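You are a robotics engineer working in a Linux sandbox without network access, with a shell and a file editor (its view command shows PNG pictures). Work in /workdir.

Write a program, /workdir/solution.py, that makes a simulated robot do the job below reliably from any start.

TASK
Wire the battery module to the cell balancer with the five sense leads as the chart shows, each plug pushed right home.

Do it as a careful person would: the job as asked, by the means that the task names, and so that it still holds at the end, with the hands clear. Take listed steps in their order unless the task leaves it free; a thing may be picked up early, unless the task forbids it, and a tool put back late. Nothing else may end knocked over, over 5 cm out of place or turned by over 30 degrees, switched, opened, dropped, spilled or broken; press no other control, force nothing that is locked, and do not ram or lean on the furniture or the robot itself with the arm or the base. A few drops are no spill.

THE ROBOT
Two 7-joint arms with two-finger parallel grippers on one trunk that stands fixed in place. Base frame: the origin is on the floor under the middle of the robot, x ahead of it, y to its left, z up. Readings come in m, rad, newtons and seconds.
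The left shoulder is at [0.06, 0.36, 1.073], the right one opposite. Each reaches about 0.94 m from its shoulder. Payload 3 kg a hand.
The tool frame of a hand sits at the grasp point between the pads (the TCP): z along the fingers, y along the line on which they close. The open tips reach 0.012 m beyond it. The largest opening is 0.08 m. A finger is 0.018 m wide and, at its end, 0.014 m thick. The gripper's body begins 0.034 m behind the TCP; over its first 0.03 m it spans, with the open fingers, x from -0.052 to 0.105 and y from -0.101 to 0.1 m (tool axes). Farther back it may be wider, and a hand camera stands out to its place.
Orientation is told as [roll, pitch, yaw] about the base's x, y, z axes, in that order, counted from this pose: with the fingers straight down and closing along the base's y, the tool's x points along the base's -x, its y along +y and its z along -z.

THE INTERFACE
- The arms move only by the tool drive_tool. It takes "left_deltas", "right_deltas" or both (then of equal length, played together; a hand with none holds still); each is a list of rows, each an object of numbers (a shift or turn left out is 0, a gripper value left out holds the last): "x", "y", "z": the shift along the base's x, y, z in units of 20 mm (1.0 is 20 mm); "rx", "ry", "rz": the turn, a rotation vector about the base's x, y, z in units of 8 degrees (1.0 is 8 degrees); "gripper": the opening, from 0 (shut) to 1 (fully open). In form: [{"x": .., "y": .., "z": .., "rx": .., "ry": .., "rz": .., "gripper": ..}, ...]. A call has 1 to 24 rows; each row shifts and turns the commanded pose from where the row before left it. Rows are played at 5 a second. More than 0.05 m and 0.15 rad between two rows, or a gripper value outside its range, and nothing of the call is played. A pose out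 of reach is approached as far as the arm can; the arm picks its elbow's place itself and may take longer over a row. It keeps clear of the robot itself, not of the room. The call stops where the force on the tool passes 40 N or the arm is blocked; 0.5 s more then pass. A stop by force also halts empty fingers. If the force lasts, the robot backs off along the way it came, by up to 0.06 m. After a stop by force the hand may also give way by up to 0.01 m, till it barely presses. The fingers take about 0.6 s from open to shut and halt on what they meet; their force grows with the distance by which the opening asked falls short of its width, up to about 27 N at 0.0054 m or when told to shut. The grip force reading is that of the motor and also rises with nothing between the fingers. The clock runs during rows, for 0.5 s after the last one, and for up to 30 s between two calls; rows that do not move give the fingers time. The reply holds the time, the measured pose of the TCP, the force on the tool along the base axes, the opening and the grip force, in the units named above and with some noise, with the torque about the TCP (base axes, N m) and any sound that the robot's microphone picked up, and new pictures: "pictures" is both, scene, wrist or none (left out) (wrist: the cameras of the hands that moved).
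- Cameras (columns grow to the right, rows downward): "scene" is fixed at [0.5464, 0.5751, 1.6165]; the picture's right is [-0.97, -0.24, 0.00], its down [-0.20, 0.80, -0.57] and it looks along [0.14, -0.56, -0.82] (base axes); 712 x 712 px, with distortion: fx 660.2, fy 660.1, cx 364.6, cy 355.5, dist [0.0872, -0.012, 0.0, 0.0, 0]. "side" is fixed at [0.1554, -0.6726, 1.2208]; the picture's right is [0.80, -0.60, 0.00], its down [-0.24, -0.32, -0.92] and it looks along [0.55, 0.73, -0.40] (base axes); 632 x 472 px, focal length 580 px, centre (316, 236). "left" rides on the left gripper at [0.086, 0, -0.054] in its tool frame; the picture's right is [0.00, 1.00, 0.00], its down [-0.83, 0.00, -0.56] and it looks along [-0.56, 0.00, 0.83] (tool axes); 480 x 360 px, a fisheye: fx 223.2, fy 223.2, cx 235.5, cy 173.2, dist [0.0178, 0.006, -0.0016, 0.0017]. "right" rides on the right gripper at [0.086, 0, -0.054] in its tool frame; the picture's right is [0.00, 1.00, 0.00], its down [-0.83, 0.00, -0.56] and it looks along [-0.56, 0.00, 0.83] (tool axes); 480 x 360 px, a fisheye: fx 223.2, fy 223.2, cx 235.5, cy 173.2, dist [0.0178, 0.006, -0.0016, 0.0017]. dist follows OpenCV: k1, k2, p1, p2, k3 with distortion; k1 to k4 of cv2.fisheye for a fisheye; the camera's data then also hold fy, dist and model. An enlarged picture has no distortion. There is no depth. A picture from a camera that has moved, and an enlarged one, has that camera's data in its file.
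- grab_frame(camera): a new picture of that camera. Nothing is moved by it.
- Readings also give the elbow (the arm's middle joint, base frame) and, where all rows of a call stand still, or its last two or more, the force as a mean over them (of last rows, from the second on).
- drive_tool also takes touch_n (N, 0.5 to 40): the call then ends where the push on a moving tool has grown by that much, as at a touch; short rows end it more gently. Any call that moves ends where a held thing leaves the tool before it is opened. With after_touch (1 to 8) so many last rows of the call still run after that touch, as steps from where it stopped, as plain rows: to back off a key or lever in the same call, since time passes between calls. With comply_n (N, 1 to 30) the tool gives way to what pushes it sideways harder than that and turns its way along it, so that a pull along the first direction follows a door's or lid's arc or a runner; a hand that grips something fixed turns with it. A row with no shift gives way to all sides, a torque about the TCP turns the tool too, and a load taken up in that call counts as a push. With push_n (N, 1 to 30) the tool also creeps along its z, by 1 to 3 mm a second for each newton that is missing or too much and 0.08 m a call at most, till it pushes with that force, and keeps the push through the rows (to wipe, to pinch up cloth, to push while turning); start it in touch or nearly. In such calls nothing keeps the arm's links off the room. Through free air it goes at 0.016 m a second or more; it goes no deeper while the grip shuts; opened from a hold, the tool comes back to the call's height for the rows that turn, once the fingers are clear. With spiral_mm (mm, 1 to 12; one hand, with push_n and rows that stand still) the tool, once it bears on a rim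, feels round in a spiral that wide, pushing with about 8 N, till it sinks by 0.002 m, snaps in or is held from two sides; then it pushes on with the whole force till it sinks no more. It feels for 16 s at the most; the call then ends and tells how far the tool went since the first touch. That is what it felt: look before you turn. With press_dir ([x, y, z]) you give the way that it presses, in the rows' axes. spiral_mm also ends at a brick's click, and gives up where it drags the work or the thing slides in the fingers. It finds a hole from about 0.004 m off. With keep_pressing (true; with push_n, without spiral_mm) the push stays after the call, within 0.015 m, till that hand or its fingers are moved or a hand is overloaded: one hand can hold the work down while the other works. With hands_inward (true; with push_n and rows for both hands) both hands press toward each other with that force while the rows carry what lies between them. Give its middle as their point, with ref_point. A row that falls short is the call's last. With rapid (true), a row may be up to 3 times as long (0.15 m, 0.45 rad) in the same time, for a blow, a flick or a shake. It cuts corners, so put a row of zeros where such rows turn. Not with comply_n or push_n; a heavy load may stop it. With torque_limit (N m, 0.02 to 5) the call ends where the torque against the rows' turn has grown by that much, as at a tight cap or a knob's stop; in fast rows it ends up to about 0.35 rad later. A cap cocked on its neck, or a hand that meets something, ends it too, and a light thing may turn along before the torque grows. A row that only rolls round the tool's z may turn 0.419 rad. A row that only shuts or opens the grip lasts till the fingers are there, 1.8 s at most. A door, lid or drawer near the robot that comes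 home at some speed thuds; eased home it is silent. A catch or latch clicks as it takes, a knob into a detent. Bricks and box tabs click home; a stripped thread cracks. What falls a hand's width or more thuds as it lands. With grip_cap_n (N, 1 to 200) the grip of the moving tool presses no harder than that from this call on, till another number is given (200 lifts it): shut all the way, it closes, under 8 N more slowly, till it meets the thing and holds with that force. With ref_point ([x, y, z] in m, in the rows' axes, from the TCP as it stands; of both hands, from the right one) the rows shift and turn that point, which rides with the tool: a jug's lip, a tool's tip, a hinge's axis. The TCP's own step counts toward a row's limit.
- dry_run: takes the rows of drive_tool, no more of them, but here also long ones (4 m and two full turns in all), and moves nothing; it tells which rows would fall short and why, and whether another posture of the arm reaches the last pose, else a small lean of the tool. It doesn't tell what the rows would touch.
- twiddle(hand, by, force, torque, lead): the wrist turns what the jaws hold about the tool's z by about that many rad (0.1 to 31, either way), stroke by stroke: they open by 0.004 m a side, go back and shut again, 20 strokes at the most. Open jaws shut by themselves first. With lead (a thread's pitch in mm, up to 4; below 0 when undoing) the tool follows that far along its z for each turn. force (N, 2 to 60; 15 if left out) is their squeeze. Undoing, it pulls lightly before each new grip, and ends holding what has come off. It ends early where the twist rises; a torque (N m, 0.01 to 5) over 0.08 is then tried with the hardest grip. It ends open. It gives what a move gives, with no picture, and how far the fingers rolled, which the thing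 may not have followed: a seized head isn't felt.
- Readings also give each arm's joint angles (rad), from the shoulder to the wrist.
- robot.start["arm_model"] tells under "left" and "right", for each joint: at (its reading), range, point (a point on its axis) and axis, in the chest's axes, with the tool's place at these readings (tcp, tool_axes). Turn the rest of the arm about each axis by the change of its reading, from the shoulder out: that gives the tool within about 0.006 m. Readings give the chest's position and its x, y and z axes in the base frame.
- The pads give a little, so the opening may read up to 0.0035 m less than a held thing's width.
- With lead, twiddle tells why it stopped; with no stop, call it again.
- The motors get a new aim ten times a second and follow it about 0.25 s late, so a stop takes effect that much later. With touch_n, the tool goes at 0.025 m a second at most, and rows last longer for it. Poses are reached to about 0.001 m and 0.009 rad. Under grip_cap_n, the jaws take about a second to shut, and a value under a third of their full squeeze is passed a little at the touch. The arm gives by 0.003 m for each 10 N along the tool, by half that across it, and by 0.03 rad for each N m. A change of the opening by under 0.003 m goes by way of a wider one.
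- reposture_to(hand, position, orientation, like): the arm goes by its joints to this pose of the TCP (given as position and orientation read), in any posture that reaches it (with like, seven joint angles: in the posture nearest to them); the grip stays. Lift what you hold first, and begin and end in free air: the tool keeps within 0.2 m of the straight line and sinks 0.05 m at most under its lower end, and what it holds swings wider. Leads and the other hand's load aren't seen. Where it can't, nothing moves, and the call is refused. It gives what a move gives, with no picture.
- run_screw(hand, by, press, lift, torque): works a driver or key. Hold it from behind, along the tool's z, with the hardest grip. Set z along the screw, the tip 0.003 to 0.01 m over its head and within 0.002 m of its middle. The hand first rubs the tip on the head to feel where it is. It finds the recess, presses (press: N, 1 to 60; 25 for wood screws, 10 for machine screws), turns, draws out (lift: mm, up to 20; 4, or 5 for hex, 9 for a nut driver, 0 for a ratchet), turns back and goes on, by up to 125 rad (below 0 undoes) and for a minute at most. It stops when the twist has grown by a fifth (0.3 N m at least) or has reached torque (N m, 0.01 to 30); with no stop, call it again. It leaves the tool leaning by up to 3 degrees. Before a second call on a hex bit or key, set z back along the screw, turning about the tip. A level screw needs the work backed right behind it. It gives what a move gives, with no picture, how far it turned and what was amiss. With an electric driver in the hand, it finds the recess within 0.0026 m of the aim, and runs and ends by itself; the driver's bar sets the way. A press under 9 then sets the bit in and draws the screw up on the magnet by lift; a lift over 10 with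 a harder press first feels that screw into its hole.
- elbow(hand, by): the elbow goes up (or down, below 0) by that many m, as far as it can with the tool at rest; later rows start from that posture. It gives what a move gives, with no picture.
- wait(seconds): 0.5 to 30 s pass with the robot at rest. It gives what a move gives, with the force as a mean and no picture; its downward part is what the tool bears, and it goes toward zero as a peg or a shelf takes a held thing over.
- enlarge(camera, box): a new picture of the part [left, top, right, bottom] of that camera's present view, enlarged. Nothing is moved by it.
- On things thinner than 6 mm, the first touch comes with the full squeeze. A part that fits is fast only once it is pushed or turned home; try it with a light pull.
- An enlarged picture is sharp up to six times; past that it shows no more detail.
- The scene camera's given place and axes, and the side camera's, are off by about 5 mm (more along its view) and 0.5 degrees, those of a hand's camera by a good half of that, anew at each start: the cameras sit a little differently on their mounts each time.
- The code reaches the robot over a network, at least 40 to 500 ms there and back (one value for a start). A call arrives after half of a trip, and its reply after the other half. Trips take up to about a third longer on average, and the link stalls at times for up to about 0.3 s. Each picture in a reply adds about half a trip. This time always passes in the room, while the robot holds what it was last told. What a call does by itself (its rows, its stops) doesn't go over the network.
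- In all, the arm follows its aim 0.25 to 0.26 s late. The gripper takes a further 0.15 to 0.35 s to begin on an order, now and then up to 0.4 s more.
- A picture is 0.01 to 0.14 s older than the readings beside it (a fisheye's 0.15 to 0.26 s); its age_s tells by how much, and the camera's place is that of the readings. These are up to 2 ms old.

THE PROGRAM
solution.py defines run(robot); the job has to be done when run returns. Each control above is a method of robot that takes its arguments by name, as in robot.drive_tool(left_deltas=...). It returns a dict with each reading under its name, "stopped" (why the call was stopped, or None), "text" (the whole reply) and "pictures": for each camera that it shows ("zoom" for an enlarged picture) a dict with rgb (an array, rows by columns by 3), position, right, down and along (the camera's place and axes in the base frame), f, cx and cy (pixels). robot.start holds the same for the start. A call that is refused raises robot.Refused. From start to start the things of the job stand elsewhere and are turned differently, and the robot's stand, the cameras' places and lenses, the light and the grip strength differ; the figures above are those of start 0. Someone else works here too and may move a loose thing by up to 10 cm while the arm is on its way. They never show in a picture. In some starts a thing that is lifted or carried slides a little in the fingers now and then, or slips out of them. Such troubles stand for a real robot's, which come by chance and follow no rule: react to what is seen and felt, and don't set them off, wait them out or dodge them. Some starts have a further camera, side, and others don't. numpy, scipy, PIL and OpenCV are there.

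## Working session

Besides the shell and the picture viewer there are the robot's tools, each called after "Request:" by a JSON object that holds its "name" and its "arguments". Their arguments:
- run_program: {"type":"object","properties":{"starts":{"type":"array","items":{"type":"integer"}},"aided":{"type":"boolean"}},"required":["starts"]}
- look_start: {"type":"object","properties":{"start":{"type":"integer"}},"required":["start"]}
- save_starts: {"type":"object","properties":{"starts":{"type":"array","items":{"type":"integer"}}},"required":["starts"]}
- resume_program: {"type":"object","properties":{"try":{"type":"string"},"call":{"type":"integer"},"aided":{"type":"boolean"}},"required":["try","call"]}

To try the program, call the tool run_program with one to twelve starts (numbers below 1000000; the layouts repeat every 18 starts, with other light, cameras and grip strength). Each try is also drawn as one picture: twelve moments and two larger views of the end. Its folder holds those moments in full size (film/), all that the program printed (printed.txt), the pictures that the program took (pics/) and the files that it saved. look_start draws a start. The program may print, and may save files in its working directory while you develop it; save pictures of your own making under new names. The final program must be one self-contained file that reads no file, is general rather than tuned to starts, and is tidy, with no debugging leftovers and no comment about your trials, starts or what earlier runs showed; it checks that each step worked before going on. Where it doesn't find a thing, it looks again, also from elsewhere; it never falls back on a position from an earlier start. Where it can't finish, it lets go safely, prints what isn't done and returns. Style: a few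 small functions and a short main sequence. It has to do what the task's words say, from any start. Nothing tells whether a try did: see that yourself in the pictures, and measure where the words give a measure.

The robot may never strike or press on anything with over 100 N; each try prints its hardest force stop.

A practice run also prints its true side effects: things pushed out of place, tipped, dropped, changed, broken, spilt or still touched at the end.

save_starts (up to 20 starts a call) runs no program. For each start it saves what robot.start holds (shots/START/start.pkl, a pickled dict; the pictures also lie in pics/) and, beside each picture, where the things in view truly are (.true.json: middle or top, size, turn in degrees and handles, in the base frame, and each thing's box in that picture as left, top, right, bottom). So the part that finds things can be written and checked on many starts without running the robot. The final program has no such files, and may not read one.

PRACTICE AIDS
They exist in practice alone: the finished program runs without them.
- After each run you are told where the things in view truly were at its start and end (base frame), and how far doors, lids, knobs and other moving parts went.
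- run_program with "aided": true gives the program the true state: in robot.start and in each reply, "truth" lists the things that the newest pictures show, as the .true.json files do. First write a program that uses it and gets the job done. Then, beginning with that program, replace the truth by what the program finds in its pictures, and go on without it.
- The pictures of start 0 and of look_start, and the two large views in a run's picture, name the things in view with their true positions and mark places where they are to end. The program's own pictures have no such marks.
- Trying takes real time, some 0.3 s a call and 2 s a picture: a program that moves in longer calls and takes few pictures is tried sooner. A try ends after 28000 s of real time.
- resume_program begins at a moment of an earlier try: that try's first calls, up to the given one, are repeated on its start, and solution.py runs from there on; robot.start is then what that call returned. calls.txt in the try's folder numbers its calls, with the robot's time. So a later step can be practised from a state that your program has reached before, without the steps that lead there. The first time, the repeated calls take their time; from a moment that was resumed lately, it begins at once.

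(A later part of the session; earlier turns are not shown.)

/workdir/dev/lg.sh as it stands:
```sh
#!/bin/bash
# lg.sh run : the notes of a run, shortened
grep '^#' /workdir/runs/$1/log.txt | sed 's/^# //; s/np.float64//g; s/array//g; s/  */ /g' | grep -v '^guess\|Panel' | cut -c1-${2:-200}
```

```bash
cd /workdir; for r in runs/021*; do echo -n ${r: -3}; grep '^# gaps' $r/log.txt | tr -d "'\n" | sed 's/# gaps//g; s/[bm][0-9]: //g'; echo; done; grep -c 'heard: pop' runs/021*/log.txt | grep -v :0;  for r in 211 215; do dev/lg.sh 021_start$r | grep 'STEP.*plug_in\|depth\|held'; echo; done
```

```text
203 {-0.2, 0.1, 0.2, 0.1, -0.0} {-0.6, -0.0, 0.1, 0.2, 0.2}
210 {-0.4, 1.1, 0.2, -0.0, 0.3} {-0.7, 0.5, -0.0, 0.2, 0.3} {-0.6, 0.9, -0.0, 0.2, 0.2} {-0.7, 0.3, -0.0, 0.1, 0.2}
211 {-0.6, 0.1, 0.1, 0.4, -0.0} {-0.8, 0.5, 0.0, 0.0, -0.0}
212 {-0.1, 0.1, -0.0, 0.1, 0.1} {-0.6, 0.0, 0.1, -0.0, 0.2}
213 {-0.5, 0.2, 0.3, -0.0, 0.1} {-0.4, 0.1, 0.3, -0.0, 0.3}
214 {-0.3, 0.2, 0.5, 0.1, -0.0} {-0.2, -0.0, 0.3, 0.1, 0.3}
215 {-0.6, 0.3, 0.2, -0.1, 0.6} {-1.0, 0.4, 0.1, -0.0, 0.3}
216 {-0.1, 0.1, 0.2, 0.0, -0.0} {-0.9, 0.1, 0.0, -0.0, 0.0}
217 {-0.6, 0.4, -0.0, 0.1, 0.5} {-0.8, -0.1, 0.4, 1.9, 0.4} {-0.7, 0.5, -0.0, 0.1, 0.3} {-0.6, 0.1, 0.6, -0.0, 0.7}
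221 {-0.1, 0.2, 0.0, -0.0, 0.1} {-0.9, -0.0, 0.0, 0.0, 0.1}
239 {-0.1, 0.1, 0.2, 0.1, -0.0} {-0.0, -0.1, 0.4, 0.2, 0.4}
257 {-0.3, 0.3, 0.2, 0.0} {-0.1, 0.0, 0.6, 0.5} {14.3, 0.7, 0.1, -0.0, -0.0} {1.2, 0.1, -0.0, -0.1, 0.3} {0.8, 0.4, -0.0, 0.0} {-0.7, -0.0, 0.3, 0.1, 0.6} {-0.6, 0.6, 0.1, -0.0, 0.0} {-0.7, 0.2, 0.1, -0.0, 0.5}
runs/021_start257/log.txt:2
STEP ('module', 2) plug_in left (0, 18.0, -0.005)
held seen [-0. 0.9 -0.3] 3.3 true []
depth [ 0.4183 0.7373 1.6196 -0.2126 2.8177] True
STEP ('balancer', 2) plug_in right (15, 18.0, -0.005)
held seen [0. 1.5 1.2] -2.9 true []
depth [-1.6639 0.761 -0.2884 -0.3426 -1.1547] True
STEP ('balancer', 3) plug_in right (0, 18.0, -0.005)
held seen [ 0. 1.7 -2. ] -1.0 true []
depth [ 0.207 1.0107 -0.1662 0.1405 -1.5358] True
STEP ('balancer', 0) plug_in right (0, 18.0, -0.005)
held seen [ 0. 1.7 -1.2] -3.8 true []
depth [ 2.342 0.9113 -0.9897 0.1171 -2.2246] True
STEP ('balancer', 1) plug_in right (0, 18.0, -0.005)
held seen [-0. 1.7 -0. ] 1.9 true []
depth [ 0.1634 0.2601 -0.0115 0.2523 -1.3047] True
STEP ('module', 4) plug_in left (0, 18.0, -0.005)
held seen [0. 0.9 1.5] -0.5 true []
depth [-1.5059 0.4375 0.6327 -0.1447 -1.4586] True
STEP ('module', 3) plug_in left (0, 18.0, -0.005)
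held seen [-0. 0.8 -2.3] -1.4 true []
depth [ 0.566 0.7376 1.32 -0.1606 -2.129 ] True
STEP ('balancer', 4) plug_in right (0, 18.0, -0.005)
held seen [ 0. 1.7 -0.2] -0.0 true []
depth [ 0.9412 0.9605 0.1486 -0.021 -1.6132] True
STEP ('module', 0) plug_in left (0, 18.0, -0.005)
held seen [ 0. 0.5 -0.5] -6.2 true []
depth [-2.368 -0.4622 1.0027 0.3559 -3.4085] True
STEP ('module', 1) plug_in left (0, 18.0, -0.005)
held seen [-0. 1.2 -0. ] -0.0 true []
depth [ 0.4343 0.2375 1.8907 -0.3307 -1.9907] True

STEP ('balancer', 3) plug_in right (0, 18.0, -0.005)
held seen [ 0. -1. 0.4] -1.0 true []
depth [ 2.4588 0.6776 -0.531 -0.0751 -0.5592] True
STEP ('module', 3) plug_in left (0, 18.0, -0.005)
STEP ('balancer', 0) plug_in left (-15, 18.0, -0.005)
held seen [-0. 0.9 0.2] -3.8 true []
depth [-0.9782 -0.0663 0.8091 -0.0249 -3.714 ] True
STEP ('balancer', 2) plug_in right (0, 18.0, -0.005)
held seen [ 0. -0.7 -0.9] 2.4 true []
depth [ 3.5504 0.6793 -0.6133 -0.0689 -1.6898] True
STEP ('balancer', 1) plug_in left (0, 18.0, -0.005)
held seen [0. 1.3 0.8] -2.9 true []
depth [-0.0748 0.5332 0.214 -0.3243 -1.4411] True
STEP ('module', 2) plug_in left (0, 18.0, -0.005)
held seen [-0. 1.2 -0.5] 1.4 true []
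depth [ 0.9711 0.4244 0.5205 -0.2388 -2.2996] True
STEP ('module', 0) plug_in left (0, 18.0, -0.005)
held seen [-0. 0.8 0.3] -5.3 true []
depth [-0.6016 -0.4701 0.6472 -0.2165 -3.3697] True
STEP ('module', 1) plug_in left (0, 18.0, -0.005)
held seen [ 0. 0.9 -2.2] -1.9 true []
depth [ 0.0876 0.1275 0.416 -0.4834 -2.3194] True
STEP ('balancer', 4) plug_in right (0, 18.0, -0.005)
held seen [ 0. -0.7 -3.6] 5.7 true []
depth [ 3.6128 0.6815 -0.2387 0.0473 -2.4728] True
STEP ('module', 4) plug_in left (0, 18.0, -0.005)
STEP ('module', 4) plug_in left (-28, 18.0, -0.005)
held seen [0. 1.1 1.8] 1.0 true []
depth [-5.1851 0.2243 2.1597 -0.027 -2.6064] True
STEP ('module', 3) plug_in left (15, 18.0, -0.005)
held seen [0. 0.7 0.2] -1.9 true []
depth [-1.9891 -0.4734 1.0147 -0.0984 -2.3201] True
```

```bash
cd /workdir && for r in 203 217 257; do echo == $r; grep -B6 -A5 'stopped\|heard: pop' runs/021_start$r/log.txt | grep -v 'enlarge\|grab_fr\|^# guess' | sed 's/ q \[[^]]*\]//' | cut -c1-260; done
```

```text
== 203
# fit yellow[ 722.8 -124.8  744.9] y-80.2 p-1.7 r-5 c0.00 m0.10
39 54.2 drive r 3 [0.7202, -0.1235, 0.7748] [0.0, -17.4, -18.0] F [-0.3, -0.6, 0.3] w 0.0503
40 55.2 drive r 2 [0.7194, -0.1224, 0.7716] [0.0, -17.4, -18.5] F [-0.1, -0.3, -0.7] w 0.0503
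41 56.3 drive r 2 [0.7194, -0.1235, 0.7722] [-0.1, -16.7, -18.0] F [0.3, -0.4, -0.3] w 0.0503
42 57.9 drive r 1 [0.7195, -0.1228, 0.7576] [0.0, -16.7, -18.1] F [0.3, -0.4, 0.2] w 0.0503 stopped in row 1 (right hand): the force on the tool changed by as much as was asked; the commanded pose now lies on the row's line, as far along as the tool got
43 59.7 drive r 1 [0.7187, -0.1225, 0.7571] [0.4, -16.7, -18.2] F [1.0, 1.6, 3.1] w 0.0086
# TROUBLE the plug is not in the fingers as it should be
44 60.9 drive r 1 [0.7191, -0.1252, 0.757] [0.1, -17.1, -18.2] F [-1.9, -0.5, 4.4] w 0.0223
45 62.1 drive r 2 [0.7192, -0.125, 0.8053] [0.1, -17.2, -18.1] F [-0.3, 0.5, 0.3] w 0.0229
46 63.9 drive r 6 [0.5924, -0.1767, 0.9266] [0.1, -10.1, -0.1] F [0.2, -0.5, -0.6] w 0.0229
--
57 83.0 drive l 2 [0.7347, 0.3653, 0.8171] [-0.1, 30.2, 104.3] F [0.5, -0.4, -0.1] w 0.0109
# haul [array([  0.5511,  -0.0224,   1.2059,  70.    , -30.4904]), array([  0.5511,   0.1226,   1.2059,  70.    , -30.4904])] [ 0.6711 -0.0618  0.7448]
58 84.6 drive r 5 [0.5935, -0.3835, 0.9247] [0.2, -10.0, 0.0] F [0.0, 0.2, -0.4] w 0.0229
59 88.6 drive l 17 [0.5506, -0.0212, 1.2041] [-0.1, 30.4, 70.1] F [0.3, 0.2, -0.2] w 0.0109
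60 90.4 drive l 6 [0.5518, 0.1235, 1.2035] [-0.2, 30.4, 70.5] F [-1.1, -1.1, -0.7] w 0.0109
61 95.2 drive l 15 [0.607, 0.4896, 0.7772] [-0.1, 32.0, 95.2] F [-0.6, -0.2, -0.2] w 0.0114
62 97.0 drive l 1 [0.6065, 0.4883, 0.7589] [0.0, 32.0, 95.2] F [-0.3, 0.0, 1.0] w 0.0114 stopped in row 1 (left hand): the force on the tool changed by as much as was asked; the commanded pose now lies on the row's line, as far along as the tool got
63 98.5 drive l 1 [0.6064, 0.4884, 0.7589] [0.0, 32.0, 95.2] F [-0.2, -0.6, -0.5] w 0.0222
64 99.5 drive l 2 [0.6058, 0.4884, 0.8096] [0.1, 31.9, 95.2] F [-0.8, -0.8, -0.6] w 0.0222
65 103.1 drive l 15 [0.5931, 0.3232, 0.9308] [0.0, -10.1, -0.1] F [0.8, -0.3, 0.0] w 0.0222
66 105.3 drive r 7 [0.5931, -0.1748, 0.9246] [0.0, -10.1, -0.1] F [-1.2, -0.2, 0.7] w 0.0229
--
76 120.7 drive l 2 [0.7504, 0.4753, 0.8195] [0.0, -21.4, 85.9] F [0.9, -0.5, 0.4] w 0.0111
# haul [array([ 0.5511,  0.0606,  1.2059, 70.    ,  0.    ]), array([ 0.5511,  0.2106,  1.2059, 70.    ,  0.    ])] [0.6711 0.0262 0.7448]
77 122.0 drive r 3 [0.5907, -0.3016, 0.9219] [0.2, -10.1, -0.1] F [-0.2, 1.1, -0.4] w 0.0229
78 126.0 drive l 17 [0.5508, 0.0598, 1.2064] [0.2, -0.1, 70.2] F [0.0, -0.4, 0.6] w 0.0111
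79 128.0 drive l 7 [0.5499, 0.2097, 1.2046] [0.3, -0.1, 70.2] F [-0.5, -0.3, -0.3] w 0.0111
80 132.5 drive l 15 [0.6231, 0.5511, 0.7779] [-0.1, -18.2, 95.0] F [-0.6, -0.4, -0.4] w 0.0111
81 134.3 drive l 1 [0.6242, 0.5496, 0.7591] [-0.1, -18.1, 95.0] F [-0.5, 1.2, 0.5] w 0.0111 stopped in row 1 (left hand): the force on the tool changed by as much as was asked; the commanded pose now lies on the row's line, as far along as the tool got
82 135.5 drive l 1 [0.6236, 0.5501, 0.7586] [-0.1, -18.1, 95.0] F [-0.4, 0.1, -1.0] w 0.022
83 136.5 drive l 2 [0.6228, 0.5511, 0.8089] [-0.1, -18.0, 95.0] F [0.0, 0.3, 0.1] w 0.022
84 139.9 drive l 14 [0.5926, 0.3256, 0.9301] [0.0, -10.2, 0.0] F [0.1, -0.1, 0.4] w 0.022
85 141.7 drive r 5 [0.5909, -0.176, 0.9239] [0.0, -10.1, -0.1] F [0.3, 0.9, 0.4] w 0.0229
--
95 156.6 drive l 1 [0.5902, 0.1812, 0.7595] [0.1, -17.1, 103.1] F [0.0, 0.4, 0.0] w 0.0109
96 157.6 drive l 2 [0.592, 0.171, 0.8206] [0.1, -17.1, 103.1] F [-0.2, 0.5, 0.3] w 0.0109
97 161.4 drive l 16 [0.6352, 0.1427, 0.842] [-0.1, 12.2, 0.2] F [0.3, -0.3, 0.3] w 0.0109
# held seen [-0.   0.9  0.1] 2.4 true []
99 163.4 drive l 6 [0.7262, 0.1421, 0.8036] [0.2, -15.3, -0.2] F [0.8, 0.3, 0.3] w 0.0109
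100 170.2 drive l 2 [0.7524, 0.1443, 0.8031] [0.7, -13.5, 0.0] F [-0.3, 0.3, -1.5] w 0.0109 the left tool went since the first touch: [0.0138, 0.0024, 0.0007] heard: snap stopped in row 2 (left hand): it sank and bears again, or is held from two sides; the com
# depth [-1.4629  0.2035  1.0945  0.1873 -2.1472] True
101 171.3 drive l 1 [0.7525, 0.1443, 0.8033] [0.7, -13.5, 0.1] F [-0.5, -0.3, 0.0] w 0.0219
102 172.3 drive l 2 [0.7524, 0.1452, 0.8529] [0.0, -13.3, 0.2] F [-0.6, 0.0, 0.1] w 0.0219
103 174.6 drive l 8 [0.5935, 0.3266, 0.9306] [0.0, -10.0, 0.1] F [0.6, -0.9, -1.1] w 0.0219
--
112 188.9 drive l 1 [0.6129, 0.2605, 0.7592] [0.1, -17.2, 93.7] F [0.0, -0.9, 0.8] w 0.0113
113 190.1 drive l 2 [0.6143, 0.2476, 0.8198] [0.1, -17.2, 93.7] F [-0.7, -0.6, 1.1] w 0.0113
114 193.5 drive l 14 [0.6336, 0.1848, 0.8403] [-0.1, 11.8, 0.1] F [0.2, -0.3, -0.4] w 0.0113
# held seen [ 0.   0.8 -0.3] 0.5 true []
116 195.6 drive l 6 [0.7236, 0.1845, 0.8035] [-0.2, -17.5, 0.3] F [-0.5, 0.4, 0.2] w 0.0113
117 202.6 drive l 2 [0.7535, 0.1842, 0.8029] [0.6, -15.5, 0.2] F [-1.3, 0.1, -1.6] w 0.0113 the left tool went since the first touch: [0.0058, 0.0, 0.0008] heard: snap stopped in row 2 (left hand): it sank and bears again, or is held from two sides; the comman
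# depth [ 0.0052  0.0033  0.6515  0.4092 -2.0519] True
118 204.1 drive l 1 [0.754, 0.1841, 0.8022] [0.6, -15.5, 0.2] F [-0.9, 0.6, -0.3] w 0.022
119 205.1 drive l 2 [0.7539, 0.1839, 0.8513] [0.0, -15.4, 0.3] F [0.3, -0.3, -0.1] w 0.022
120 207.3 drive l 8 [0.5936, 0.324, 0.9295] [0.2, -10.1, 0.1] F [0.4, -0.7, -0.2] w 0.022
--
130 223.2 drive l 1 [0.6233, 0.5517, 0.7585] [-0.3, -14.3, 95.5] F [-0.4, 0.8, 0.5] w 0.0116
131 224.2 drive l 2 [0.6244, 0.5402, 0.8173] [-0.2, -14.3, 95.4] F [0.3, 0.5, -0.5] w 0.0116
132 227.8 drive l 15 [0.6326, 0.3056, 0.8423] [-0.2, 11.9, 0.1] F [0.3, 0.1, 0.0] w 0.0116
# held seen [-0.   1.1  2.3] -6.2 true []
134 230.1 drive l 7 [0.7237, 0.3053, 0.7994] [-0.2, -24.0, 0.2] F [-0.3, -0.1, -0.3] w 0.0116
135 236.3 drive l 2 [0.7522, 0.3046, 0.799] [-0.1, -21.6, -0.2] F [-1.1, -0.2, -0.4] w 0.0116 the left tool went since the first touch: [0.007, 0.0001, 0.0014] heard: snap stopped in row 2 (left hand): it sank and bears again, or is held from two sides; the co
# depth [-0.2652  0.7028 -0.0116 -0.1869 -2.6065] True
136 237.8 drive l 1 [0.7526, 0.3046, 0.7983] [0.0, -21.6, -0.2] F [0.5, -0.2, -0.9] w 0.0224
137 238.9 drive l 2 [0.7521, 0.3043, 0.8479] [0.0, -21.6, -0.2] F [-0.5, -1.0, -0.3] w 0.0224
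138 240.7 drive l 6 [0.5939, 0.3244, 0.9281] [0.0, -10.2, 0.1] F [0.7, 0.1, 0.5] w 0.0224
--
148 257.4 drive r 1 [0.6486, -0.2665, 0.7549] [-0.3, -18.8, -86.0] F [-0.2, 0.4, -0.2] w 0.0115
149 258.4 drive r 2 [0.6475, -0.2546, 0.8131] [-0.3, -18.8, -86.0] F [-0.2, 0.0, -0.5] w 0.0114
150 261.9 drive r 14 [0.6318, -0.1145, 0.8348] [-0.2, 12.0, -0.4] F [0.1, -0.4, -0.6] w 0.0114
# held seen [0.  1.6 0.9] 1.4 true []
152 263.9 drive r 6 [0.7223, -0.1167, 0.7953] [-0.1, -16.5, -0.4] F [0.2, -0.2, 0.2] w 0.0114
153 271.1 drive r 2 [0.7523, -0.1151, 0.7985] [-0.4, -14.9, -0.2] F [-1.0, -0.7, 0.2] w 0.011 the right tool went since the first touch: [0.0136, 0.0019, 0.0039] heard: snap stopped in row 2 (right hand): it sank and bears again, or is held from two sides; the
# depth [ 0.8654  0.9071 -0.1563 -0.2151 -1.6704] True
154 272.4 drive r 1 [0.7522, -0.115, 0.7985] [-0.4, -14.9, -0.2] F [-0.8, -0.9, 0.4] w 0.0221
155 273.4 drive r 2 [0.7515, -0.1152, 0.8477] [0.3, -14.9, -0.4] F [-0.1, -0.6, 0.9] w 0.0221
156 275.4 drive r 7 [0.5929, -0.175, 0.929] [0.0, -10.2, -0.1] F [-0.4, -0.1, 0.5] w 0.0221
--
173 311.9 drive r 1 [0.7755, -0.2815, 0.7572] [0.2, -17.7, -72.3] F [-0.6, -1.3, 0.6] w 0.0111
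174 312.9 drive r 2 [0.7698, -0.2713, 0.8174] [0.1, -17.7, -72.3] F [0.1, -0.3, -1.3] w 0.0111
175 316.0 drive r 12 [0.631, -0.1545, 0.8369] [0.0, 12.1, -0.1] F [0.7, -0.6, 0.3] w 0.0111
# held seen [ 0.   1.7 -1.3] 0.5 true []
177 318.0 drive r 6 [0.7254, -0.155, 0.802] [0.0, -17.5, 0.0] F [-0.2, 0.2, -0.3] w 0.0111
178 324.0 drive r 2 [0.7522, -0.1551, 0.8011] [-0.3, -16.2, -0.1] F [-1.0, -0.4, -0.5] w 0.0111 the right tool went since the first touch: [0.0059, 0.0001, 0.0004] heard: snap stopped in row 2 (right hand): it sank and bears again, or is held from two sides; t
# depth [ 1.0104  1.0067  0.3241 -0.0774 -1.3076] True
179 325.2 drive r 1 [0.7522, -0.1551, 0.8012] [-0.3, -16.2, -0.1] F [0.7, -0.9, -0.1] w 0.022
180 326.3 drive r 2 [0.7526, -0.1548, 0.8493] [-0.3, -16.2, -0.1] F [0.1, -0.5, 0.2] w 0.022
181 328.2 drive l 6 [0.5939, 0.3223, 0.9267] [0.0, -10.3, 0.2] F [0.7, 0.7, 0.2] w 0.0224
182 330.3 drive r 7 [0.5909, -0.1731, 0.9271] [-0.1, -10.2, 0.0] F [0.2, -0.6, -0.1] w 0.022
--
198 363.8 drive l 2 [0.663, 0.4562, 0.7762] [0.0, -18.9, 87.4] F [-0.8, 1.5, 0.1] w 0.0224
199 364.8 drive l 2 [0.6617, 0.4579, 0.7777] [-0.1, -18.9, 86.9] F [0.4, 0.5, -1.0] w 0.0224
200 366.2 drive l 1 [0.6617, 0.4566, 0.7598] [0.0, -18.9, 86.9] F [0.1, -0.3, -0.1] w 0.0224
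201 367.4 drive l 1 [0.6617, 0.4565, 0.7602] [0.0, -18.9, 86.9] F [0.9, -0.9, 1.0] w 0.011
202 368.5 drive l 2 [0.6606, 0.4431, 0.82] [-0.1, -18.9, 86.9] F [0.1, 0.1, 0.0] w 0.011
203 372.0 drive l 5 [0.6469, 0.5237, 0.781] [-0.1, -17.8, 90.4] F [0.4, -0.7, 0.0] w 0.011
204 373.8 drive l 1 [0.646, 0.5237, 0.7605] [0.0, -17.8, 90.4] F [0.1, 0.1, 1.0] w 0.011 stopped in row 1 (left hand): the force on the tool changed by as much as was asked; the commanded pose now lies on the row's line, as far along as the tool got
205 375.3 drive l 1 [0.646, 0.5237, 0.7605] [0.0, -17.8, 90.4] F [-0.2, 0.8, 0.5] w 0.0221
206 376.3 drive l 2 [0.6452, 0.5257, 0.8102] [0.1, -17.8, 90.3] F [-0.7, 0.5, -0.3] w 0.0221
207 379.7 drive l 14 [0.5944, 0.3262, 0.928] [-0.1, -9.8, 0.1] F [0.0, -0.3, -1.3] w 0.0221
208 381.6 drive r 6 [0.5907, -0.1728, 0.9307] [-0.2, -10.0, 0.0] F [-0.3, -0.2, -0.4] w 0.022
--
238 434.5 drive r 1 [0.5999, -0.071, 0.7581] [0.0, -14.4, -99.4] F [0.1, 0.5, -0.5] w 0.0132
239 435.5 drive r 2 [0.6013, -0.0595, 0.8181] [0.0, -14.5, -99.4] F [-0.6, 0.7, -0.4] w 0.0132
240 439.2 drive r 15 [0.6292, 0.006, 0.8371] [0.2, 12.3, -0.3] F [-0.1, 0.0, -0.8] w 0.0132
# held seen [ 0.   1.4 -1.1] -5.3 true []
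242 441.5 drive r 7 [0.7197, 0.0063, 0.7998] [0.4, -23.0, -0.4] F [0.4, -0.5, 0.3] w 0.0132
243 449.4 drive r 2 [0.751, 0.0048, 0.8017] [0.1, -21.8, -0.2] F [-1.5, 0.1, -0.5] w 0.0132 the right tool went since the first touch: [0.0136, -0.0026, 0.0023] heard: snap stopped in row 2 (right hand): it sank and bears again, or is held from two sides; the 
# depth [ 0.741   0.6044  1.6767 -0.0121 -1.4224] True
244 450.6 drive r 1 [0.751, 0.0048, 0.8017] [0.1, -21.8, -0.2] F [0.6, 0.6, -0.2] w 0.0242
245 451.7 drive r 2 [0.7512, 0.0052, 0.852] [0.1, -21.8, -0.2] F [-0.5, -0.3, 0.8] w 0.0242
246 454.0 drive r 8 [0.5922, -0.1751, 0.9251] [0.0, -10.1, 0.1] F [-0.8, -0.3, -0.4] w 0.0242
--
272 497.4 drive l 1 [0.5912, 0.581, 0.7594] [0.1, -15.6, 93.8] F [0.1, -0.6, -0.3] w 0.0112
273 498.5 drive l 2 [0.5936, 0.5686, 0.8205] [0.1, -15.6, 93.8] F [-0.7, -0.4, 0.3] w 0.0112
274 502.0 drive l 14 [0.6332, 0.2273, 0.8402] [0.1, 12.1, 0.6] F [0.3, -0.8, 0.0] w 0.0112
# held seen [-0.   1.1  0.4] -0.0 true []
276 504.0 drive l 6 [0.7253, 0.225, 0.8001] [0.3, -18.1, 0.0] F [0.1, 0.1, -0.7] w 0.0112
277 510.1 drive l 2 [0.7527, 0.2247, 0.8021] [0.1, -16.4, -0.1] F [1.5, 0.3, -0.5] w 0.0112 the left tool went since the first touch: [0.006, 0.0001, 0.0009] heard: snap stopped in row 2 (left hand): it sank and bears again, or is held from two sides; the comm
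# depth [-0.7135  0.8032  0.5927 -0.055  -1.6134] True
278 511.3 drive l 1 [0.7527, 0.2247, 0.8021] [0.1, -16.4, -0.1] F [0.4, -0.5, 0.2] w 0.0219
279 512.3 drive l 2 [0.754, 0.2248, 0.8537] [0.1, -16.4, -0.2] F [-0.3, 0.1, 0.2] w 0.0219
280 514.3 drive l 7 [0.5929, 0.3254, 0.9289] [-0.1, -9.9, 0.0] F [1.0, -0.2, 0.0] w 0.0219
--
298 547.1 drive r 1 [0.6308, 0.0527, 0.7576] [0.0, -18.0, -82.1] F [1.1, -0.3, 3.7] w 0.0112
299 548.1 drive r 2 [0.6335, 0.0632, 0.8143] [-0.2, -18.1, -82.0] F [-0.5, 0.0, -0.7] w 0.0112
300 551.4 drive r 13 [0.6294, -0.0747, 0.8368] [-0.2, 12.0, -0.3] F [0.5, -0.2, 0.3] w 0.0112
# held seen [-0.   2.2  1.3] -0.5 true []
302 553.4 drive r 6 [0.7211, -0.0767, 0.7966] [-0.2, -18.3, -0.2] F [0.3, -0.7, 0.0] w 0.0112
303 560.6 drive r 2 [0.7517, -0.0753, 0.7981] [-0.3, -17.4, 0.1] F [-0.3, 0.3, -0.9] w 0.0112 the right tool went since the first touch: [0.0136, 0.0017, 0.0029] heard: snap stopped in row 2 (right hand): it sank and bears again, or is held from two sides; the
# depth [ 0.5426  1.3064  0.0074  0.146  -1.0593] True
304 561.8 drive r 1 [0.7518, -0.0753, 0.7983] [-0.3, -17.4, 0.0] F [0.1, -0.4, -0.6] w 0.0224
305 562.8 drive r 2 [0.7518, -0.0759, 0.8473] [-0.3, -17.4, 0.1] F [-0.4, -0.7, 0.0] w 0.0224
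306 564.8 drive l 6 [0.5953, 0.323, 0.9304] [-0.1, -10.0, -0.1] F [-0.4, -0.5, 0.0] w 0.0219
307 566.8 drive r 7 [0.5911, -0.1741, 0.9278] [0.0, -10.0, -0.1] F [-0.6, 0.0, 0.0] w 0.0224
--
317 582.1 drive l 1 [0.6456, 0.5247, 0.7589] [0.1, -19.4, 91.3] F [-0.4, 0.0, 0.4] w 0.011
318 583.3 drive l 2 [0.6475, 0.5136, 0.821] [0.1, -19.4, 91.3] F [0.5, 0.3, 0.2] w 0.011
319 586.7 drive l 14 [0.6326, 0.266, 0.8404] [0.2, 12.1, 0.3] F [-0.5, -0.4, -0.9] w 0.011
# held seen [-0.   0.8  0.1] -3.3 true []
321 588.9 drive l 7 [0.7238, 0.265, 0.8026] [0.1, -21.7, 0.1] F [-0.1, 0.5, -0.4] w 0.011
322 595.1 drive l 2 [0.7526, 0.2643, 0.8022] [0.3, -19.1, 0.0] F [-2.6, -1.0, -0.3] w 0.011 the left tool went since the first touch: [0.0068, 0.0001, 0.0012] heard: snap stopped in row 2 (left hand): it sank and bears again, or is held from two sides; the com
# depth [-0.1652  0.1029  0.7039  0.1211 -2.2052] True
323 596.3 drive l 1 [0.7527, 0.2645, 0.8016] [0.3, -19.1, 0.0] F [0.1, 0.2, 0.1] w 0.0224
324 597.3 drive l 2 [0.7525, 0.2645, 0.8488] [0.3, -19.1, 0.0] F [0.0, -0.2, 0.0] w 0.0224
325 599.3 drive l 7 [0.5928, 0.3253, 0.9287] [-0.2, -10.2, 0.0] F [-0.1, -0.4, -0.1] w 0.0224
--
# fit white[612.8   1.3 745.3] y-99.5 p0.6 r-1 c0.03 m0.14
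332 612.9 drive r 3 [0.6135, 0.0082, 0.775] [-0.1, -18.5, -84.7] F [0.6, -0.4, -1.0] w 0.0294
333 613.9 drive r 2 [0.6128, 0.0055, 0.7738] [-0.1, -18.5, -84.2] F [-0.3, 0.1, 0.1] w 0.0294
334 615.2 drive r 1 [0.6125, 0.0059, 0.7565] [-0.1, -18.5, -84.2] F [0.0, 0.2, 0.8] w 0.0293
335 616.4 drive r 1 [0.6133, 0.0052, 0.7558] [-0.1, -18.5, -84.2] F [1.2, -0.5, 1.4] w 0.0112
336 617.4 drive r 2 [0.6159, 0.0089, 0.7576] [0.5, -18.0, -84.6] F [-1.4, -1.6, 2.4] w 0.0111 stops so far: 1, the hardest at 42 N stopped in row 2 (right hand): the force on the tool passed its limit at 42 N (the readings are from after the stop); the command
# TROUBLE the right hand did not reach its place (stopped in row 2 (right hand): the force on the tool passed its limit at 42 N (the readings are from after the stop); the commanded pose is now the measured one)
337 618.4 drive r 2 [0.6167, 0.0093, 0.7572] [-0.2, -17.8, -84.4] F [-3.2, -2.8, 5.9] w 0.0111 stops so far: 1, the hardest at 42 N
338 620.3 drive r 1 [0.6167, 0.0096, 0.7575] [-0.1, -17.8, -84.4] F [-1.4, -0.2, 2.4] w 0.0222 stops so far: 1, the hardest at 42 N
< truncated lines 159-382 >
...pped in row 2 (left hand): it sank and bears again, or is held from two sides; the comm
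# depth [ 0.9526  0.5326  0.337   0.0924 -1.6887] True
172 361.5 drive l 1 [0.7545, 0.2244, 0.8031] [0.7, -16.8, 0.1] F [0.1, -0.2, 0.4] w 0.0224
173 362.8 drive l 2 [0.754, 0.2256, 0.8524] [0.0, -16.9, 0.3] F [-0.3, 1.0, 0.5] w 0.0224
174 365.1 drive l 7 [0.5929, 0.3247, 0.9308] [-0.2, -10.2, 0.2] F [0.6, 0.6, -0.4] w 0.0224
--
192 407.7 drive l 1 [0.5992, 0.5517, 0.7581] [0.0, -14.0, 95.6] F [-0.4, -0.5, 0.5] w 0.0117
193 409.0 drive l 2 [0.599, 0.5412, 0.818] [0.0, -14.0, 95.7] F [-0.1, -0.1, -0.7] w 0.0117
194 413.0 drive l 15 [0.6328, 0.305, 0.8388] [-0.1, 12.2, 0.3] F [-0.2, -0.5, 0.4] w 0.0117
# held seen [-0.   1.2  3.9] -6.2 true []
196 415.9 drive l 7 [0.7247, 0.3035, 0.7955] [0.2, -24.5, 0.1] F [0.0, 0.2, 1.1] w 0.0117
197 421.1 drive l 2 [0.7507, 0.3045, 0.7975] [0.3, -22.1, 0.1] F [-1.0, 0.1, 0.0] w 0.0117 the left tool went since the first touch: [0.0122, 0.0004, 0.0022] heard: snap stopped in row 2 (left hand): it sank and bears again, or is held from two sides; the comm
# depth [-1.8099  0.385   0.1812  0.059  -2.0906] True
198 422.6 drive l 1 [0.7506, 0.3045, 0.7975] [0.3, -22.1, 0.0] F [0.9, -0.5, 0.0] w 0.0222
199 424.0 drive l 2 [0.7504, 0.3041, 0.8479] [0.3, -22.1, 0.0] F [0.3, 0.0, 0.0] w 0.0222
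200 426.1 drive l 6 [0.5939, 0.3255, 0.9301] [-0.1, -10.0, -0.1] F [0.0, -0.5, -0.6] w 0.0222
201 428.3 drive r 6 [0.5909, -0.1726, 0.9293] [0.0, -10.2, 0.0] F [-0.6, -0.8, -0.2] w 0.0222
--
219 472.8 drive l 1 [0.6628, 0.4579, 0.7593] [0.2, -17.5, 86.6] F [-0.1, -0.3, -0.6] w 0.0108
220 474.1 drive l 2 [0.6623, 0.4461, 0.8195] [0.3, -17.5, 86.6] F [0.7, -0.2, -0.5] w 0.0108
221 477.9 drive l 14 [0.6338, 0.2667, 0.8423] [-0.1, 12.4, 0.1] F [-0.6, -0.2, 0.1] w 0.0108
# held seen [-0.   1.4 -0.3] -0.5 true []
223 480.6 drive l 6 [0.7278, 0.2638, 0.8042] [0.2, -18.0, -0.3] F [-0.4, 0.2, 0.3] w 0.0108
224 486.9 drive l 2 [0.7541, 0.2645, 0.8027] [0.5, -16.3, -0.1] F [-1.5, -0.7, -0.9] w 0.0108 the left tool went since the first touch: [0.0064, 0.0, 0.0004] heard: snap stopped in row 2 (left hand): it sank and bears again, or is held from two sides; the comm
# depth [ 0.7617  0.6328  0.6369 -0.0763 -2.2048] True
225 488.4 drive l 1 [0.7541, 0.2645, 0.8028] [0.5, -16.3, -0.1] F [-0.5, 0.0, -0.4] w 0.0219
226 489.7 drive l 2 [0.7531, 0.265, 0.8519] [-0.2, -16.2, 0.0] F [-0.1, 0.3, -0.5] w 0.0219
227 492.0 drive l 7 [0.5943, 0.3259, 0.931] [0.2, -10.1, 0.0] F [0.1, -0.2, -0.6] w 0.0219
228 494.3 drive r 6 [0.5904, -0.1726, 0.9301] [-0.3, -10.7, 0.1] F [0.4, 0.2, 0.4] w 0.0222
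--
245 538.9 drive r 1 [0.5767, -0.1161, 0.7575] [-0.2, -19.4, -89.9] F [0.1, -0.4, -0.1] w 0.0131
246 540.2 drive r 2 [0.5789, -0.1028, 0.8183] [-0.3, -19.5, -89.9] F [0.1, 0.0, -0.5] w 0.0131
247 544.0 drive r 14 [0.6303, -0.0737, 0.8387] [-0.3, 11.3, -0.2] F [0.2, 0.1, 0.0] w 0.0135
# held seen [-0.   1.6  0.7] -2.4 true []
249 546.9 drive r 7 [0.7221, -0.0743, 0.7992] [-0.3, -20.9, -0.1] F [0.7, 0.0, -0.3] w 0.0135
250 552.1 drive r 2 [0.7493, -0.075, 0.801] [-0.8, -19.2, -0.3] F [-1.5, -0.3, 0.5] w 0.0135 the right tool went since the first touch: [0.0127, -0.0004, 0.0018] heard: snap stopped in row 2 (right hand): it sank and bears again, or is held from two sides; the
# depth [-1.965   0.7435  0.2269 -0.6142 -1.1915] True
251 553.9 drive r 1 [0.7493, -0.0751, 0.801] [-0.8, -19.2, -0.4] F [-0.2, 0.1, 0.4] w 0.0242
252 555.2 drive r 2 [0.7489, -0.0746, 0.851] [0.0, -19.3, -0.7] F [0.4, 0.3, -0.2] w 0.0242
253 557.5 drive l 6 [0.5929, 0.3249, 0.9308] [0.1, -9.9, -0.2] F [0.1, 0.7, -0.4] w 0.0219
254 559.9 drive r 7 [0.5919, -0.1742, 0.929] [0.2, -10.1, -0.1] F [0.7, 0.7, 0.5] w 0.0242
--
264 581.3 drive r 1 [0.6541, -0.0721, 0.7577] [0.0, -18.6, -69.8] F [0.6, 0.0, 2.6] w 0.0112
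265 582.6 drive r 2 [0.6532, -0.0585, 0.8202] [0.0, -18.6, -69.8] F [-0.4, -0.4, -1.1] w 0.0111
266 585.9 drive r 12 [0.6299, -0.0349, 0.8399] [0.0, 11.4, -0.1] F [0.4, -0.1, -0.5] w 0.0111
# held seen [0.  1.4 0.5] -0.5 true []
268 588.7 drive r 6 [0.7224, -0.0359, 0.8002] [-0.1, -18.7, 0.0] F [0.8, 0.7, 0.3] w 0.0111
269 595.2 drive r 2 [0.7529, -0.035, 0.801] [-0.6, -17.5, -0.2] F [-0.9, 1.0, 0.7] w 0.0111 the right tool went since the first touch: [0.0059, 0.0, 0.0005] heard: snap stopped in row 2 (right hand): it sank and bears again, or is held from two sides; the comm
# depth [ 1.3195  0.4931 -0.1489 -0.4257 -0.944 ] True
270 597.1 drive r 1 [0.7529, -0.035, 0.801] [-0.6, -17.5, -0.2] F [-0.2, 0.2, -0.6] w 0.0222
271 598.4 drive r 2 [0.7538, -0.0345, 0.8505] [0.1, -17.4, -0.4] F [-0.1, 0.5, -0.5] w 0.0222
272 601.1 drive r 8 [0.5931, -0.1742, 0.9277] [0.3, -10.1, 0.1] F [-0.1, -0.1, 0.7] w 0.0222
--
283 620.5 drive r 1 [0.6878, 0.0358, 0.7582] [0.2, -7.9, -12.5] F [0.6, -1.1, 0.6] w 0.0131
284 622.0 drive r 2 [0.6772, 0.0369, 0.8199] [0.2, -7.9, -12.5] F [0.3, -0.4, 0.4] w 0.0131
285 623.9 drive r 5 [0.6328, 0.0058, 0.8421] [0.2, 11.9, 0.3] F [0.1, 0.3, 0.0] w 0.0131
# held seen [0.  1.  1.8] -1.9 true []
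287 626.7 drive r 6 [0.7236, 0.0046, 0.8026] [0.2, -19.8, 0.1] F [0.5, 0.9, -0.4] w 0.0131
288 636.8 drive r 2 [0.7529, 0.0051, 0.7988] [-1.1, -17.5, 0.0] F [-0.7, -0.3, 0.0] w 0.0131 the right tool went since the first touch: [0.014, -0.0004, -0.0034] heard: snap stopped in row 2 (right hand): it sank and bears again, or is held from two sides; the
# depth [ 1.5984  0.2434 -0.9188 -0.3909 -2.4317] True
289 638.6 drive r 1 [0.7529, 0.0051, 0.7988] [-1.1, -17.5, 0.0] F [-0.3, -0.1, 0.4] w 0.0244
290 640.0 drive r 2 [0.7527, 0.0041, 0.8475] [0.1, -17.7, -0.4] F [1.1, 0.4, 0.0] w 0.0244
291 641.6 drive l 4 [0.5924, 0.3248, 0.9303] [0.2, -9.9, -0.2] F [0.2, 0.1, 0.1] w 0.0219
292 644.2 drive r 8 [0.5926, -0.1745, 0.9291] [0.0, -10.3, -0.1] F [-0.2, -0.7, -1.2] w 0.0244
--
302 663.6 drive r 1 [0.6475, -0.2623, 0.7605] [0.2, -18.8, -86.8] F [-0.4, -0.4, 0.1] w 0.0112
303 664.9 drive r 2 [0.6475, -0.2495, 0.8218] [0.2, -18.8, -86.8] F [0.6, -0.4, -1.5] w 0.0112
304 668.6 drive r 14 [0.6324, -0.1151, 0.8413] [0.3, 11.8, -0.4] F [0.4, -0.4, 0.1] w 0.0114
# held seen [-0.   1.4 -1.5] -1.4 true []
306 671.5 drive r 6 [0.7253, -0.1182, 0.8038] [0.5, -19.4, -0.5] F [0.4, 0.0, -1.0] w 0.0112
307 676.7 drive r 2 [0.7525, -0.1154, 0.8037] [0.3, -17.2, 0.0] F [-1.7, 0.1, 0.0] w 0.0112 the right tool went since the first touch: [0.0139, 0.0018, 0.0007] heard: snap stopped in row 2 (right hand): it sank and bears again, or is held from two sides; the c
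# depth [ 1.0652  0.1434  0.6382  0.0207 -2.2435] True
308 678.2 drive r 1 [0.7525, -0.1154, 0.8038] [0.3, -17.2, 0.0] F [0.2, 0.0, -0.2] w 0.0223
309 679.4 drive r 2 [0.7526, -0.1142, 0.8545] [0.0, -17.1, 0.2] F [-0.4, 0.8, -0.2] w 0.0223
310 681.8 drive r 7 [0.5913, -0.1728, 0.9291] [0.3, -10.0, -0.2] F [0.0, -0.6, 0.1] w 0.0223
--
# ends
# STEP ('module', 4) haul left (0, 18.0, -0.005)
321 707.2 drive l 12 [0.7515, 0.1467, 0.8338] [-0.2, -17.9, 0.2] F [0.0, -0.2, -0.5] w 0.0242
322 709.5 drive l 1 [0.7512, 0.1464, 0.8043] [-0.2, -17.9, 0.1] F [1.0, 0.1, -0.4] w 0.0242
323 711.0 drive l 1 [0.7509, 0.1455, 0.8046] [-0.3, -17.9, 0.0] F [-1.3, -1.8, 0.6] w 0.0114
324 713.5 drive l 8 [0.7109, 0.1451, 0.8026] [0.1, -17.6, -0.1] F [0.5, -0.1, -0.6] w 0.0114 heard: pop
# haul [array([ 0.4303, -0.0738,  1.2058, 70.    ,  0.    ]), array([ 0.4303, -0.0088,  1.2058, 70.    ,  0.    ])] [ 0.5493 -0.1938  0.747 ]
325 715.0 drive r 3 [0.593, -0.4342, 0.9375] [0.2, -0.2, 25.1] F [0.1, 0.6, 0.1] w 0.0223
326 720.2 drive l 13 [0.4283, -0.072, 1.2066] [0.1, 0.2, 69.9] F [1.1, -0.6, -1.3] w 0.0114
327 721.7 drive l 3 [0.428, -0.0075, 1.2054] [0.0, 0.3, 69.8] F [-0.2, 0.0, -1.0] w 0.0115
328 727.1 drive l 15 [0.6202, 0.3307, 0.7798] [0.2, -18.1, 81.8] F [0.3, 0.6, 0.1] w 0.0115
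329 729.0 drive l 1 [0.6202, 0.3304, 0.7618] [0.3, -18.0, 81.8] F [0.4, -0.1, -0.4] w 0.0115 stopped in row 1 (left hand): the force on the tool changed by as much as was asked; the commanded pose now lies on the row's line, as far along as the tool got
330 731.1 drive l 1 [0.62, 0.3305, 0.7608] [0.2, -18.0, 81.8] F [-0.3, -0.5, 0.7] w 0.0221
331 732.4 drive l 2 [0.6209, 0.3313, 0.8115] [-0.2, -17.7, 82.0] F [-0.6, 0.4, -0.3] w 0.0221
332 736.9 drive r 18 [0.7417, -0.0757, 0.9622] [-0.1, 0.0, -89.9] F [-0.4, 0.4, 1.0] w 0.0223
# fit white[756.8 -34.1 790. ] y-0.2 p0.3 r82 c0.00 m0.11
--
356 786.9 drive l 1 [0.6193, 0.3432, 0.7647] [-0.1, -7.9, 84.9] F [0.1, 0.6, 0.2] w 0.0116
357 788.2 drive l 2 [0.6171, 0.331, 0.8252] [-0.1, -8.0, 84.9] F [0.4, 0.5, -0.7] w 0.0116
358 791.7 drive l 13 [0.6317, 0.146, 0.8401] [-0.1, 12.2, 0.5] F [0.0, -0.3, -0.7] w 0.0117
# held seen [0.  1.2 2.2] -15.3 true []
360 794.6 drive l 7 [0.7235, 0.1471, 0.8021] [0.0, -25.9, 0.0] F [-0.4, 0.9, -0.3] w 0.0117
361 802.0 drive l 2 [0.7495, 0.1449, 0.8046] [0.1, -25.3, -0.5] F [-0.4, -0.9, -1.5] w 0.0116 the left tool went since the first touch: [0.0069, -0.0019, 0.0032] stopped in row 2 (left hand): it sank and bears again, or is held from two sides; the commanded po
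362 803.6 drive l 1 [0.7493, 0.1449, 0.8043] [0.0, -24.8, -0.4] F [-1.2, -0.3, -1.7] w 0.012
363 804.7 drive l 1 [0.7521, 0.1445, 0.803] [0.1, -17.7, 0.1] F [-2.3, -0.8, 1.5] w 0.012
364 806.3 drive l 1 [0.7521, 0.1447, 0.8024] [0.1, -17.9, 0.1] F [-0.4, 0.1, 1.1] w 0.0112
365 823.8 drive l 2 [0.7564, 0.1448, 0.8023] [-1.1, -16.8, 0.7] F [-7.2, -0.4, -6.8] w 0.0112 the left tool went since the first touch: [0.0037, 0.0, -0.0001]
366 826.4 drive l 8 [0.7592, 0.1445, 0.8023] [-0.2, -16.4, 0.3] F [-17.4, 0.2, -4.2] w 0.0112 heard: snap
--
# fit red[644.9  -4.4 748. ] y-60.4 p0.1 r-40 c0.11 m0.15
376 844.6 drive r 3 [0.6423, 0.0002, 0.7761] [0.2, -18.6, -45.4] F [1.2, 0.1, -0.5] w 0.0355
377 846.2 drive r 1 [0.6428, 0.0007, 0.759] [0.2, -18.6, -45.4] F [0.2, 0.2, -0.2] w 0.0355
378 847.7 drive r 1 [0.6428, 0.0008, 0.7592] [0.2, -18.6, -45.4] F [0.9, -0.2, 0.0] w 0.0113
379 849.0 drive r 2 [0.6371, 0.0101, 0.8182] [0.1, -18.6, -45.5] F [1.2, -0.4, -0.9] w 0.0113
380 852.3 drive r 9 [0.6411, -0.0662, 0.8351] [0.0, -0.5, -16.5] F [7.3, 12.0, -4.9] w 0.0027 stops so far: 1, the hardest at 60 N stopped in row 7 (right hand): the force on the tool passed its limit at 60 N (the readings are from after the stop); the command
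# TROUBLE the right hand did not reach its place (stopped in row 7 (right hand): the force on the tool passed its limit at 60 N (the readings are from after the stop); the commanded pose is now the measured one)
381 854.2 drive r 1 [0.6415, -0.0657, 0.8352] [0.0, -0.5, -16.6] F [0.4, 2.0, -0.8] w 0.0222 stops so far: 1, the hardest at 60 N
382 856.3 drive r 2 [0.6448, -0.065, 0.8757] [-1.0, 0.0, -17.0] F [18.7, 15.8, -21.4] w 0.0261 stops so far: 1, the hardest at 60 N
383 857.7 drive r 5 [0.6402, -0.0697, 0.8723] [-1.3, -0.5, -15.6] F [9.0, 6.5, -10.2] w 0.0431 stops so far: 2, the hardest at 60 N stopped in row 3 (right hand): the force on the tool passed its limit at 55 N (the readings are from after the stop); the comman
# TROUBLE the right hand did not reach its place (stopped in row 3 (right hand): the force on the tool passed its limit at 55 N (the readings are from after the stop); the commanded pose is now the measured one)
# ends b4(175,120,171)-15
# STEP ('balancer', 4) plug_in right (-15, 18.0, -0.005)
386 871.2 drive r 24 [0.5761, -0.0937, 0.8734] [1.4, -10.3, 156.0] F [0.2, -0.1, -0.2] w 0.032 heard: pop stops so far: 2, the hardest at 60 N
388 874.0 drive r 6 [0.5999, -0.0362, 0.84] [-0.1, -17.6, 156.3] F [-0.5, 0.0, -0.2] w 0.032 stops so far: 2, the hardest at 60 N
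# fit red[596.7 -28.7 750.7] y-117.7 p-10.6 r12 c0.04 m0.10
--
394 889.4 drive r 1 [0.5982, -0.0263, 0.7628] [0.1, -9.2, -89.6] F [3.6, 0.0, 3.6] w 0.011 stops so far: 2, the hardest at 60 N
395 890.7 drive r 2 [0.6016, -0.0139, 0.8232] [-0.2, -9.3, -89.5] F [0.2, 0.5, -0.9] w 0.0109 stops so far: 2, the hardest at 60 N
396 894.5 drive r 14 [0.6318, -0.1535, 0.8419] [-0.1, 11.9, 0.3] F [1.3, -0.2, -0.4] w 0.0109 stops so far: 2, the hardest at 60 N
# held seen [-0.   1.4  5.9] 19.6 true []
398 897.2 drive r 5 [0.7265, -0.1541, 0.7915] [0.0, -9.0, 0.4] F [0.0, -0.1, -0.5] w 0.0109 stops so far: 2, the hardest at 60 N
399 903.9 drive r 2 [0.7409, -0.156, 0.796] [0.0, -8.6, 0.5] F [-0.8, 0.2, 1.5] w 0.0109 the right tool went since the first touch: [0.0069, -0.0021, 0.0044] stops so far: 2, the hardest at 60 N stopped in row 2 (right hand): it sank and bears again, or is hel
400 905.0 drive r 1 [0.7116, -0.1557, 0.7946] [0.0, -8.7, 0.4] F [-0.3, -0.2, -0.4] w 0.0109 stops so far: 2, the hardest at 60 N
# depth [-41.6682  -0.1927   3.4209   0.3371  -0.291 ] False
401 907.1 drive r 6 [0.6328, -0.1531, 0.8386] [0.1, 11.9, 0.1] F [-0.2, 0.1, -0.1] w 0.0109 stops so far: 2, the hardest at 60 N
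# held seen [0.  0.  5.1] 9.1 true []
403 909.7 drive r 5 [0.7257, -0.1555, 0.7968] [-0.1, -9.2, 0.0] F [0.3, 0.4, 0.6] w 0.0109 stops so far: 2, the hardest at 60 N
404 922.3 drive r 2 [0.7492, -0.1547, 0.8032] [-1.0, -2.5, -0.7] F [-1.9, -0.8, 0.6] w 0.011 the right tool went since the first touch: [0.0115, 0.0008, 0.0075] heard: snap stops so far: 2, the hardest at 60 N stopped in row 2 (right hand): it sank and bears a
# depth [-3.6992 -0.5583  5.9445 -0.7944 -6.4786] True
405 923.8 drive r 1 [0.7491, -0.1547, 0.8032] [-1.0, -2.5, -0.7] F [0.1, -0.8, -0.7] w 0.0219 stops so far: 2, the hardest at 60 N
406 925.1 drive r 2 [0.7488, -0.1543, 0.8529] [-0.2, -2.6, -0.8] F [0.5, 0.6, 1.0] w 0.0219 stops so far: 2, the hardest at 60 N
407 928.8 drive r 14 [0.7405, -0.0746, 0.9646] [0.0, 0.0, -90.2] F [-0.1, -0.4, 0.1] w 0.0219 stops so far: 2, the hardest at 60 N
--
441 1009.7 drive r 1 [0.5693, -0.1171, 0.7595] [0.0, -21.2, -83.7] F [-0.5, 0.2, -0.8] w 0.013 stops so far: 2, the hardest at 60 N
442 1011.0 drive r 2 [0.568, -0.1059, 0.8178] [0.0, -21.2, -83.7] F [-0.2, 0.3, -1.5] w 0.013 stops so far: 2, the hardest at 60 N
443 1014.5 drive r 13 [0.633, 0.0049, 0.8406] [0.3, 11.8, 0.0] F [0.0, 0.0, 0.4] w 0.013 stops so far: 2, the hardest at 60 N
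# held seen [-0.   1.6 -2.3] -6.2 true []
445 1017.5 drive r 7 [0.7231, 0.0049, 0.8044] [0.3, -24.2, 0.0] F [0.3, -1.1, 0.1] w 0.013 stops so far: 2, the hardest at 60 N
446 1022.5 drive r 2 [0.7516, 0.005, 0.8035] [-0.6, -21.1, -0.3] F [-2.1, -0.9, -0.1] w 0.013 the right tool went since the first touch: [0.013, -0.0002, 0.0012] heard: snap stops so far: 2, the hardest at 60 N stopped in row 2 (right hand): it sank and bears 
# depth [ 1.4545  0.7447  0.1317 -0.5778 -3.0637] True
447 1024.0 drive r 1 [0.7517, 0.0049, 0.8023] [-0.7, -21.1, -0.3] F [0.3, -0.3, 0.9] w 0.0244 stops so far: 2, the hardest at 60 N
448 1025.2 drive r 2 [0.7518, 0.0053, 0.8511] [-0.2, -21.4, -0.4] F [0.5, -0.1, 0.0] w 0.0244 stops so far: 2, the hardest at 60 N
449 1030.4 drive r 21 [0.74, -0.072, 0.964] [-0.1, 0.1, -90.0] F [-0.2, 0.1, 0.7] w 0.0244 stops so far: 2, the hardest at 60 N
```

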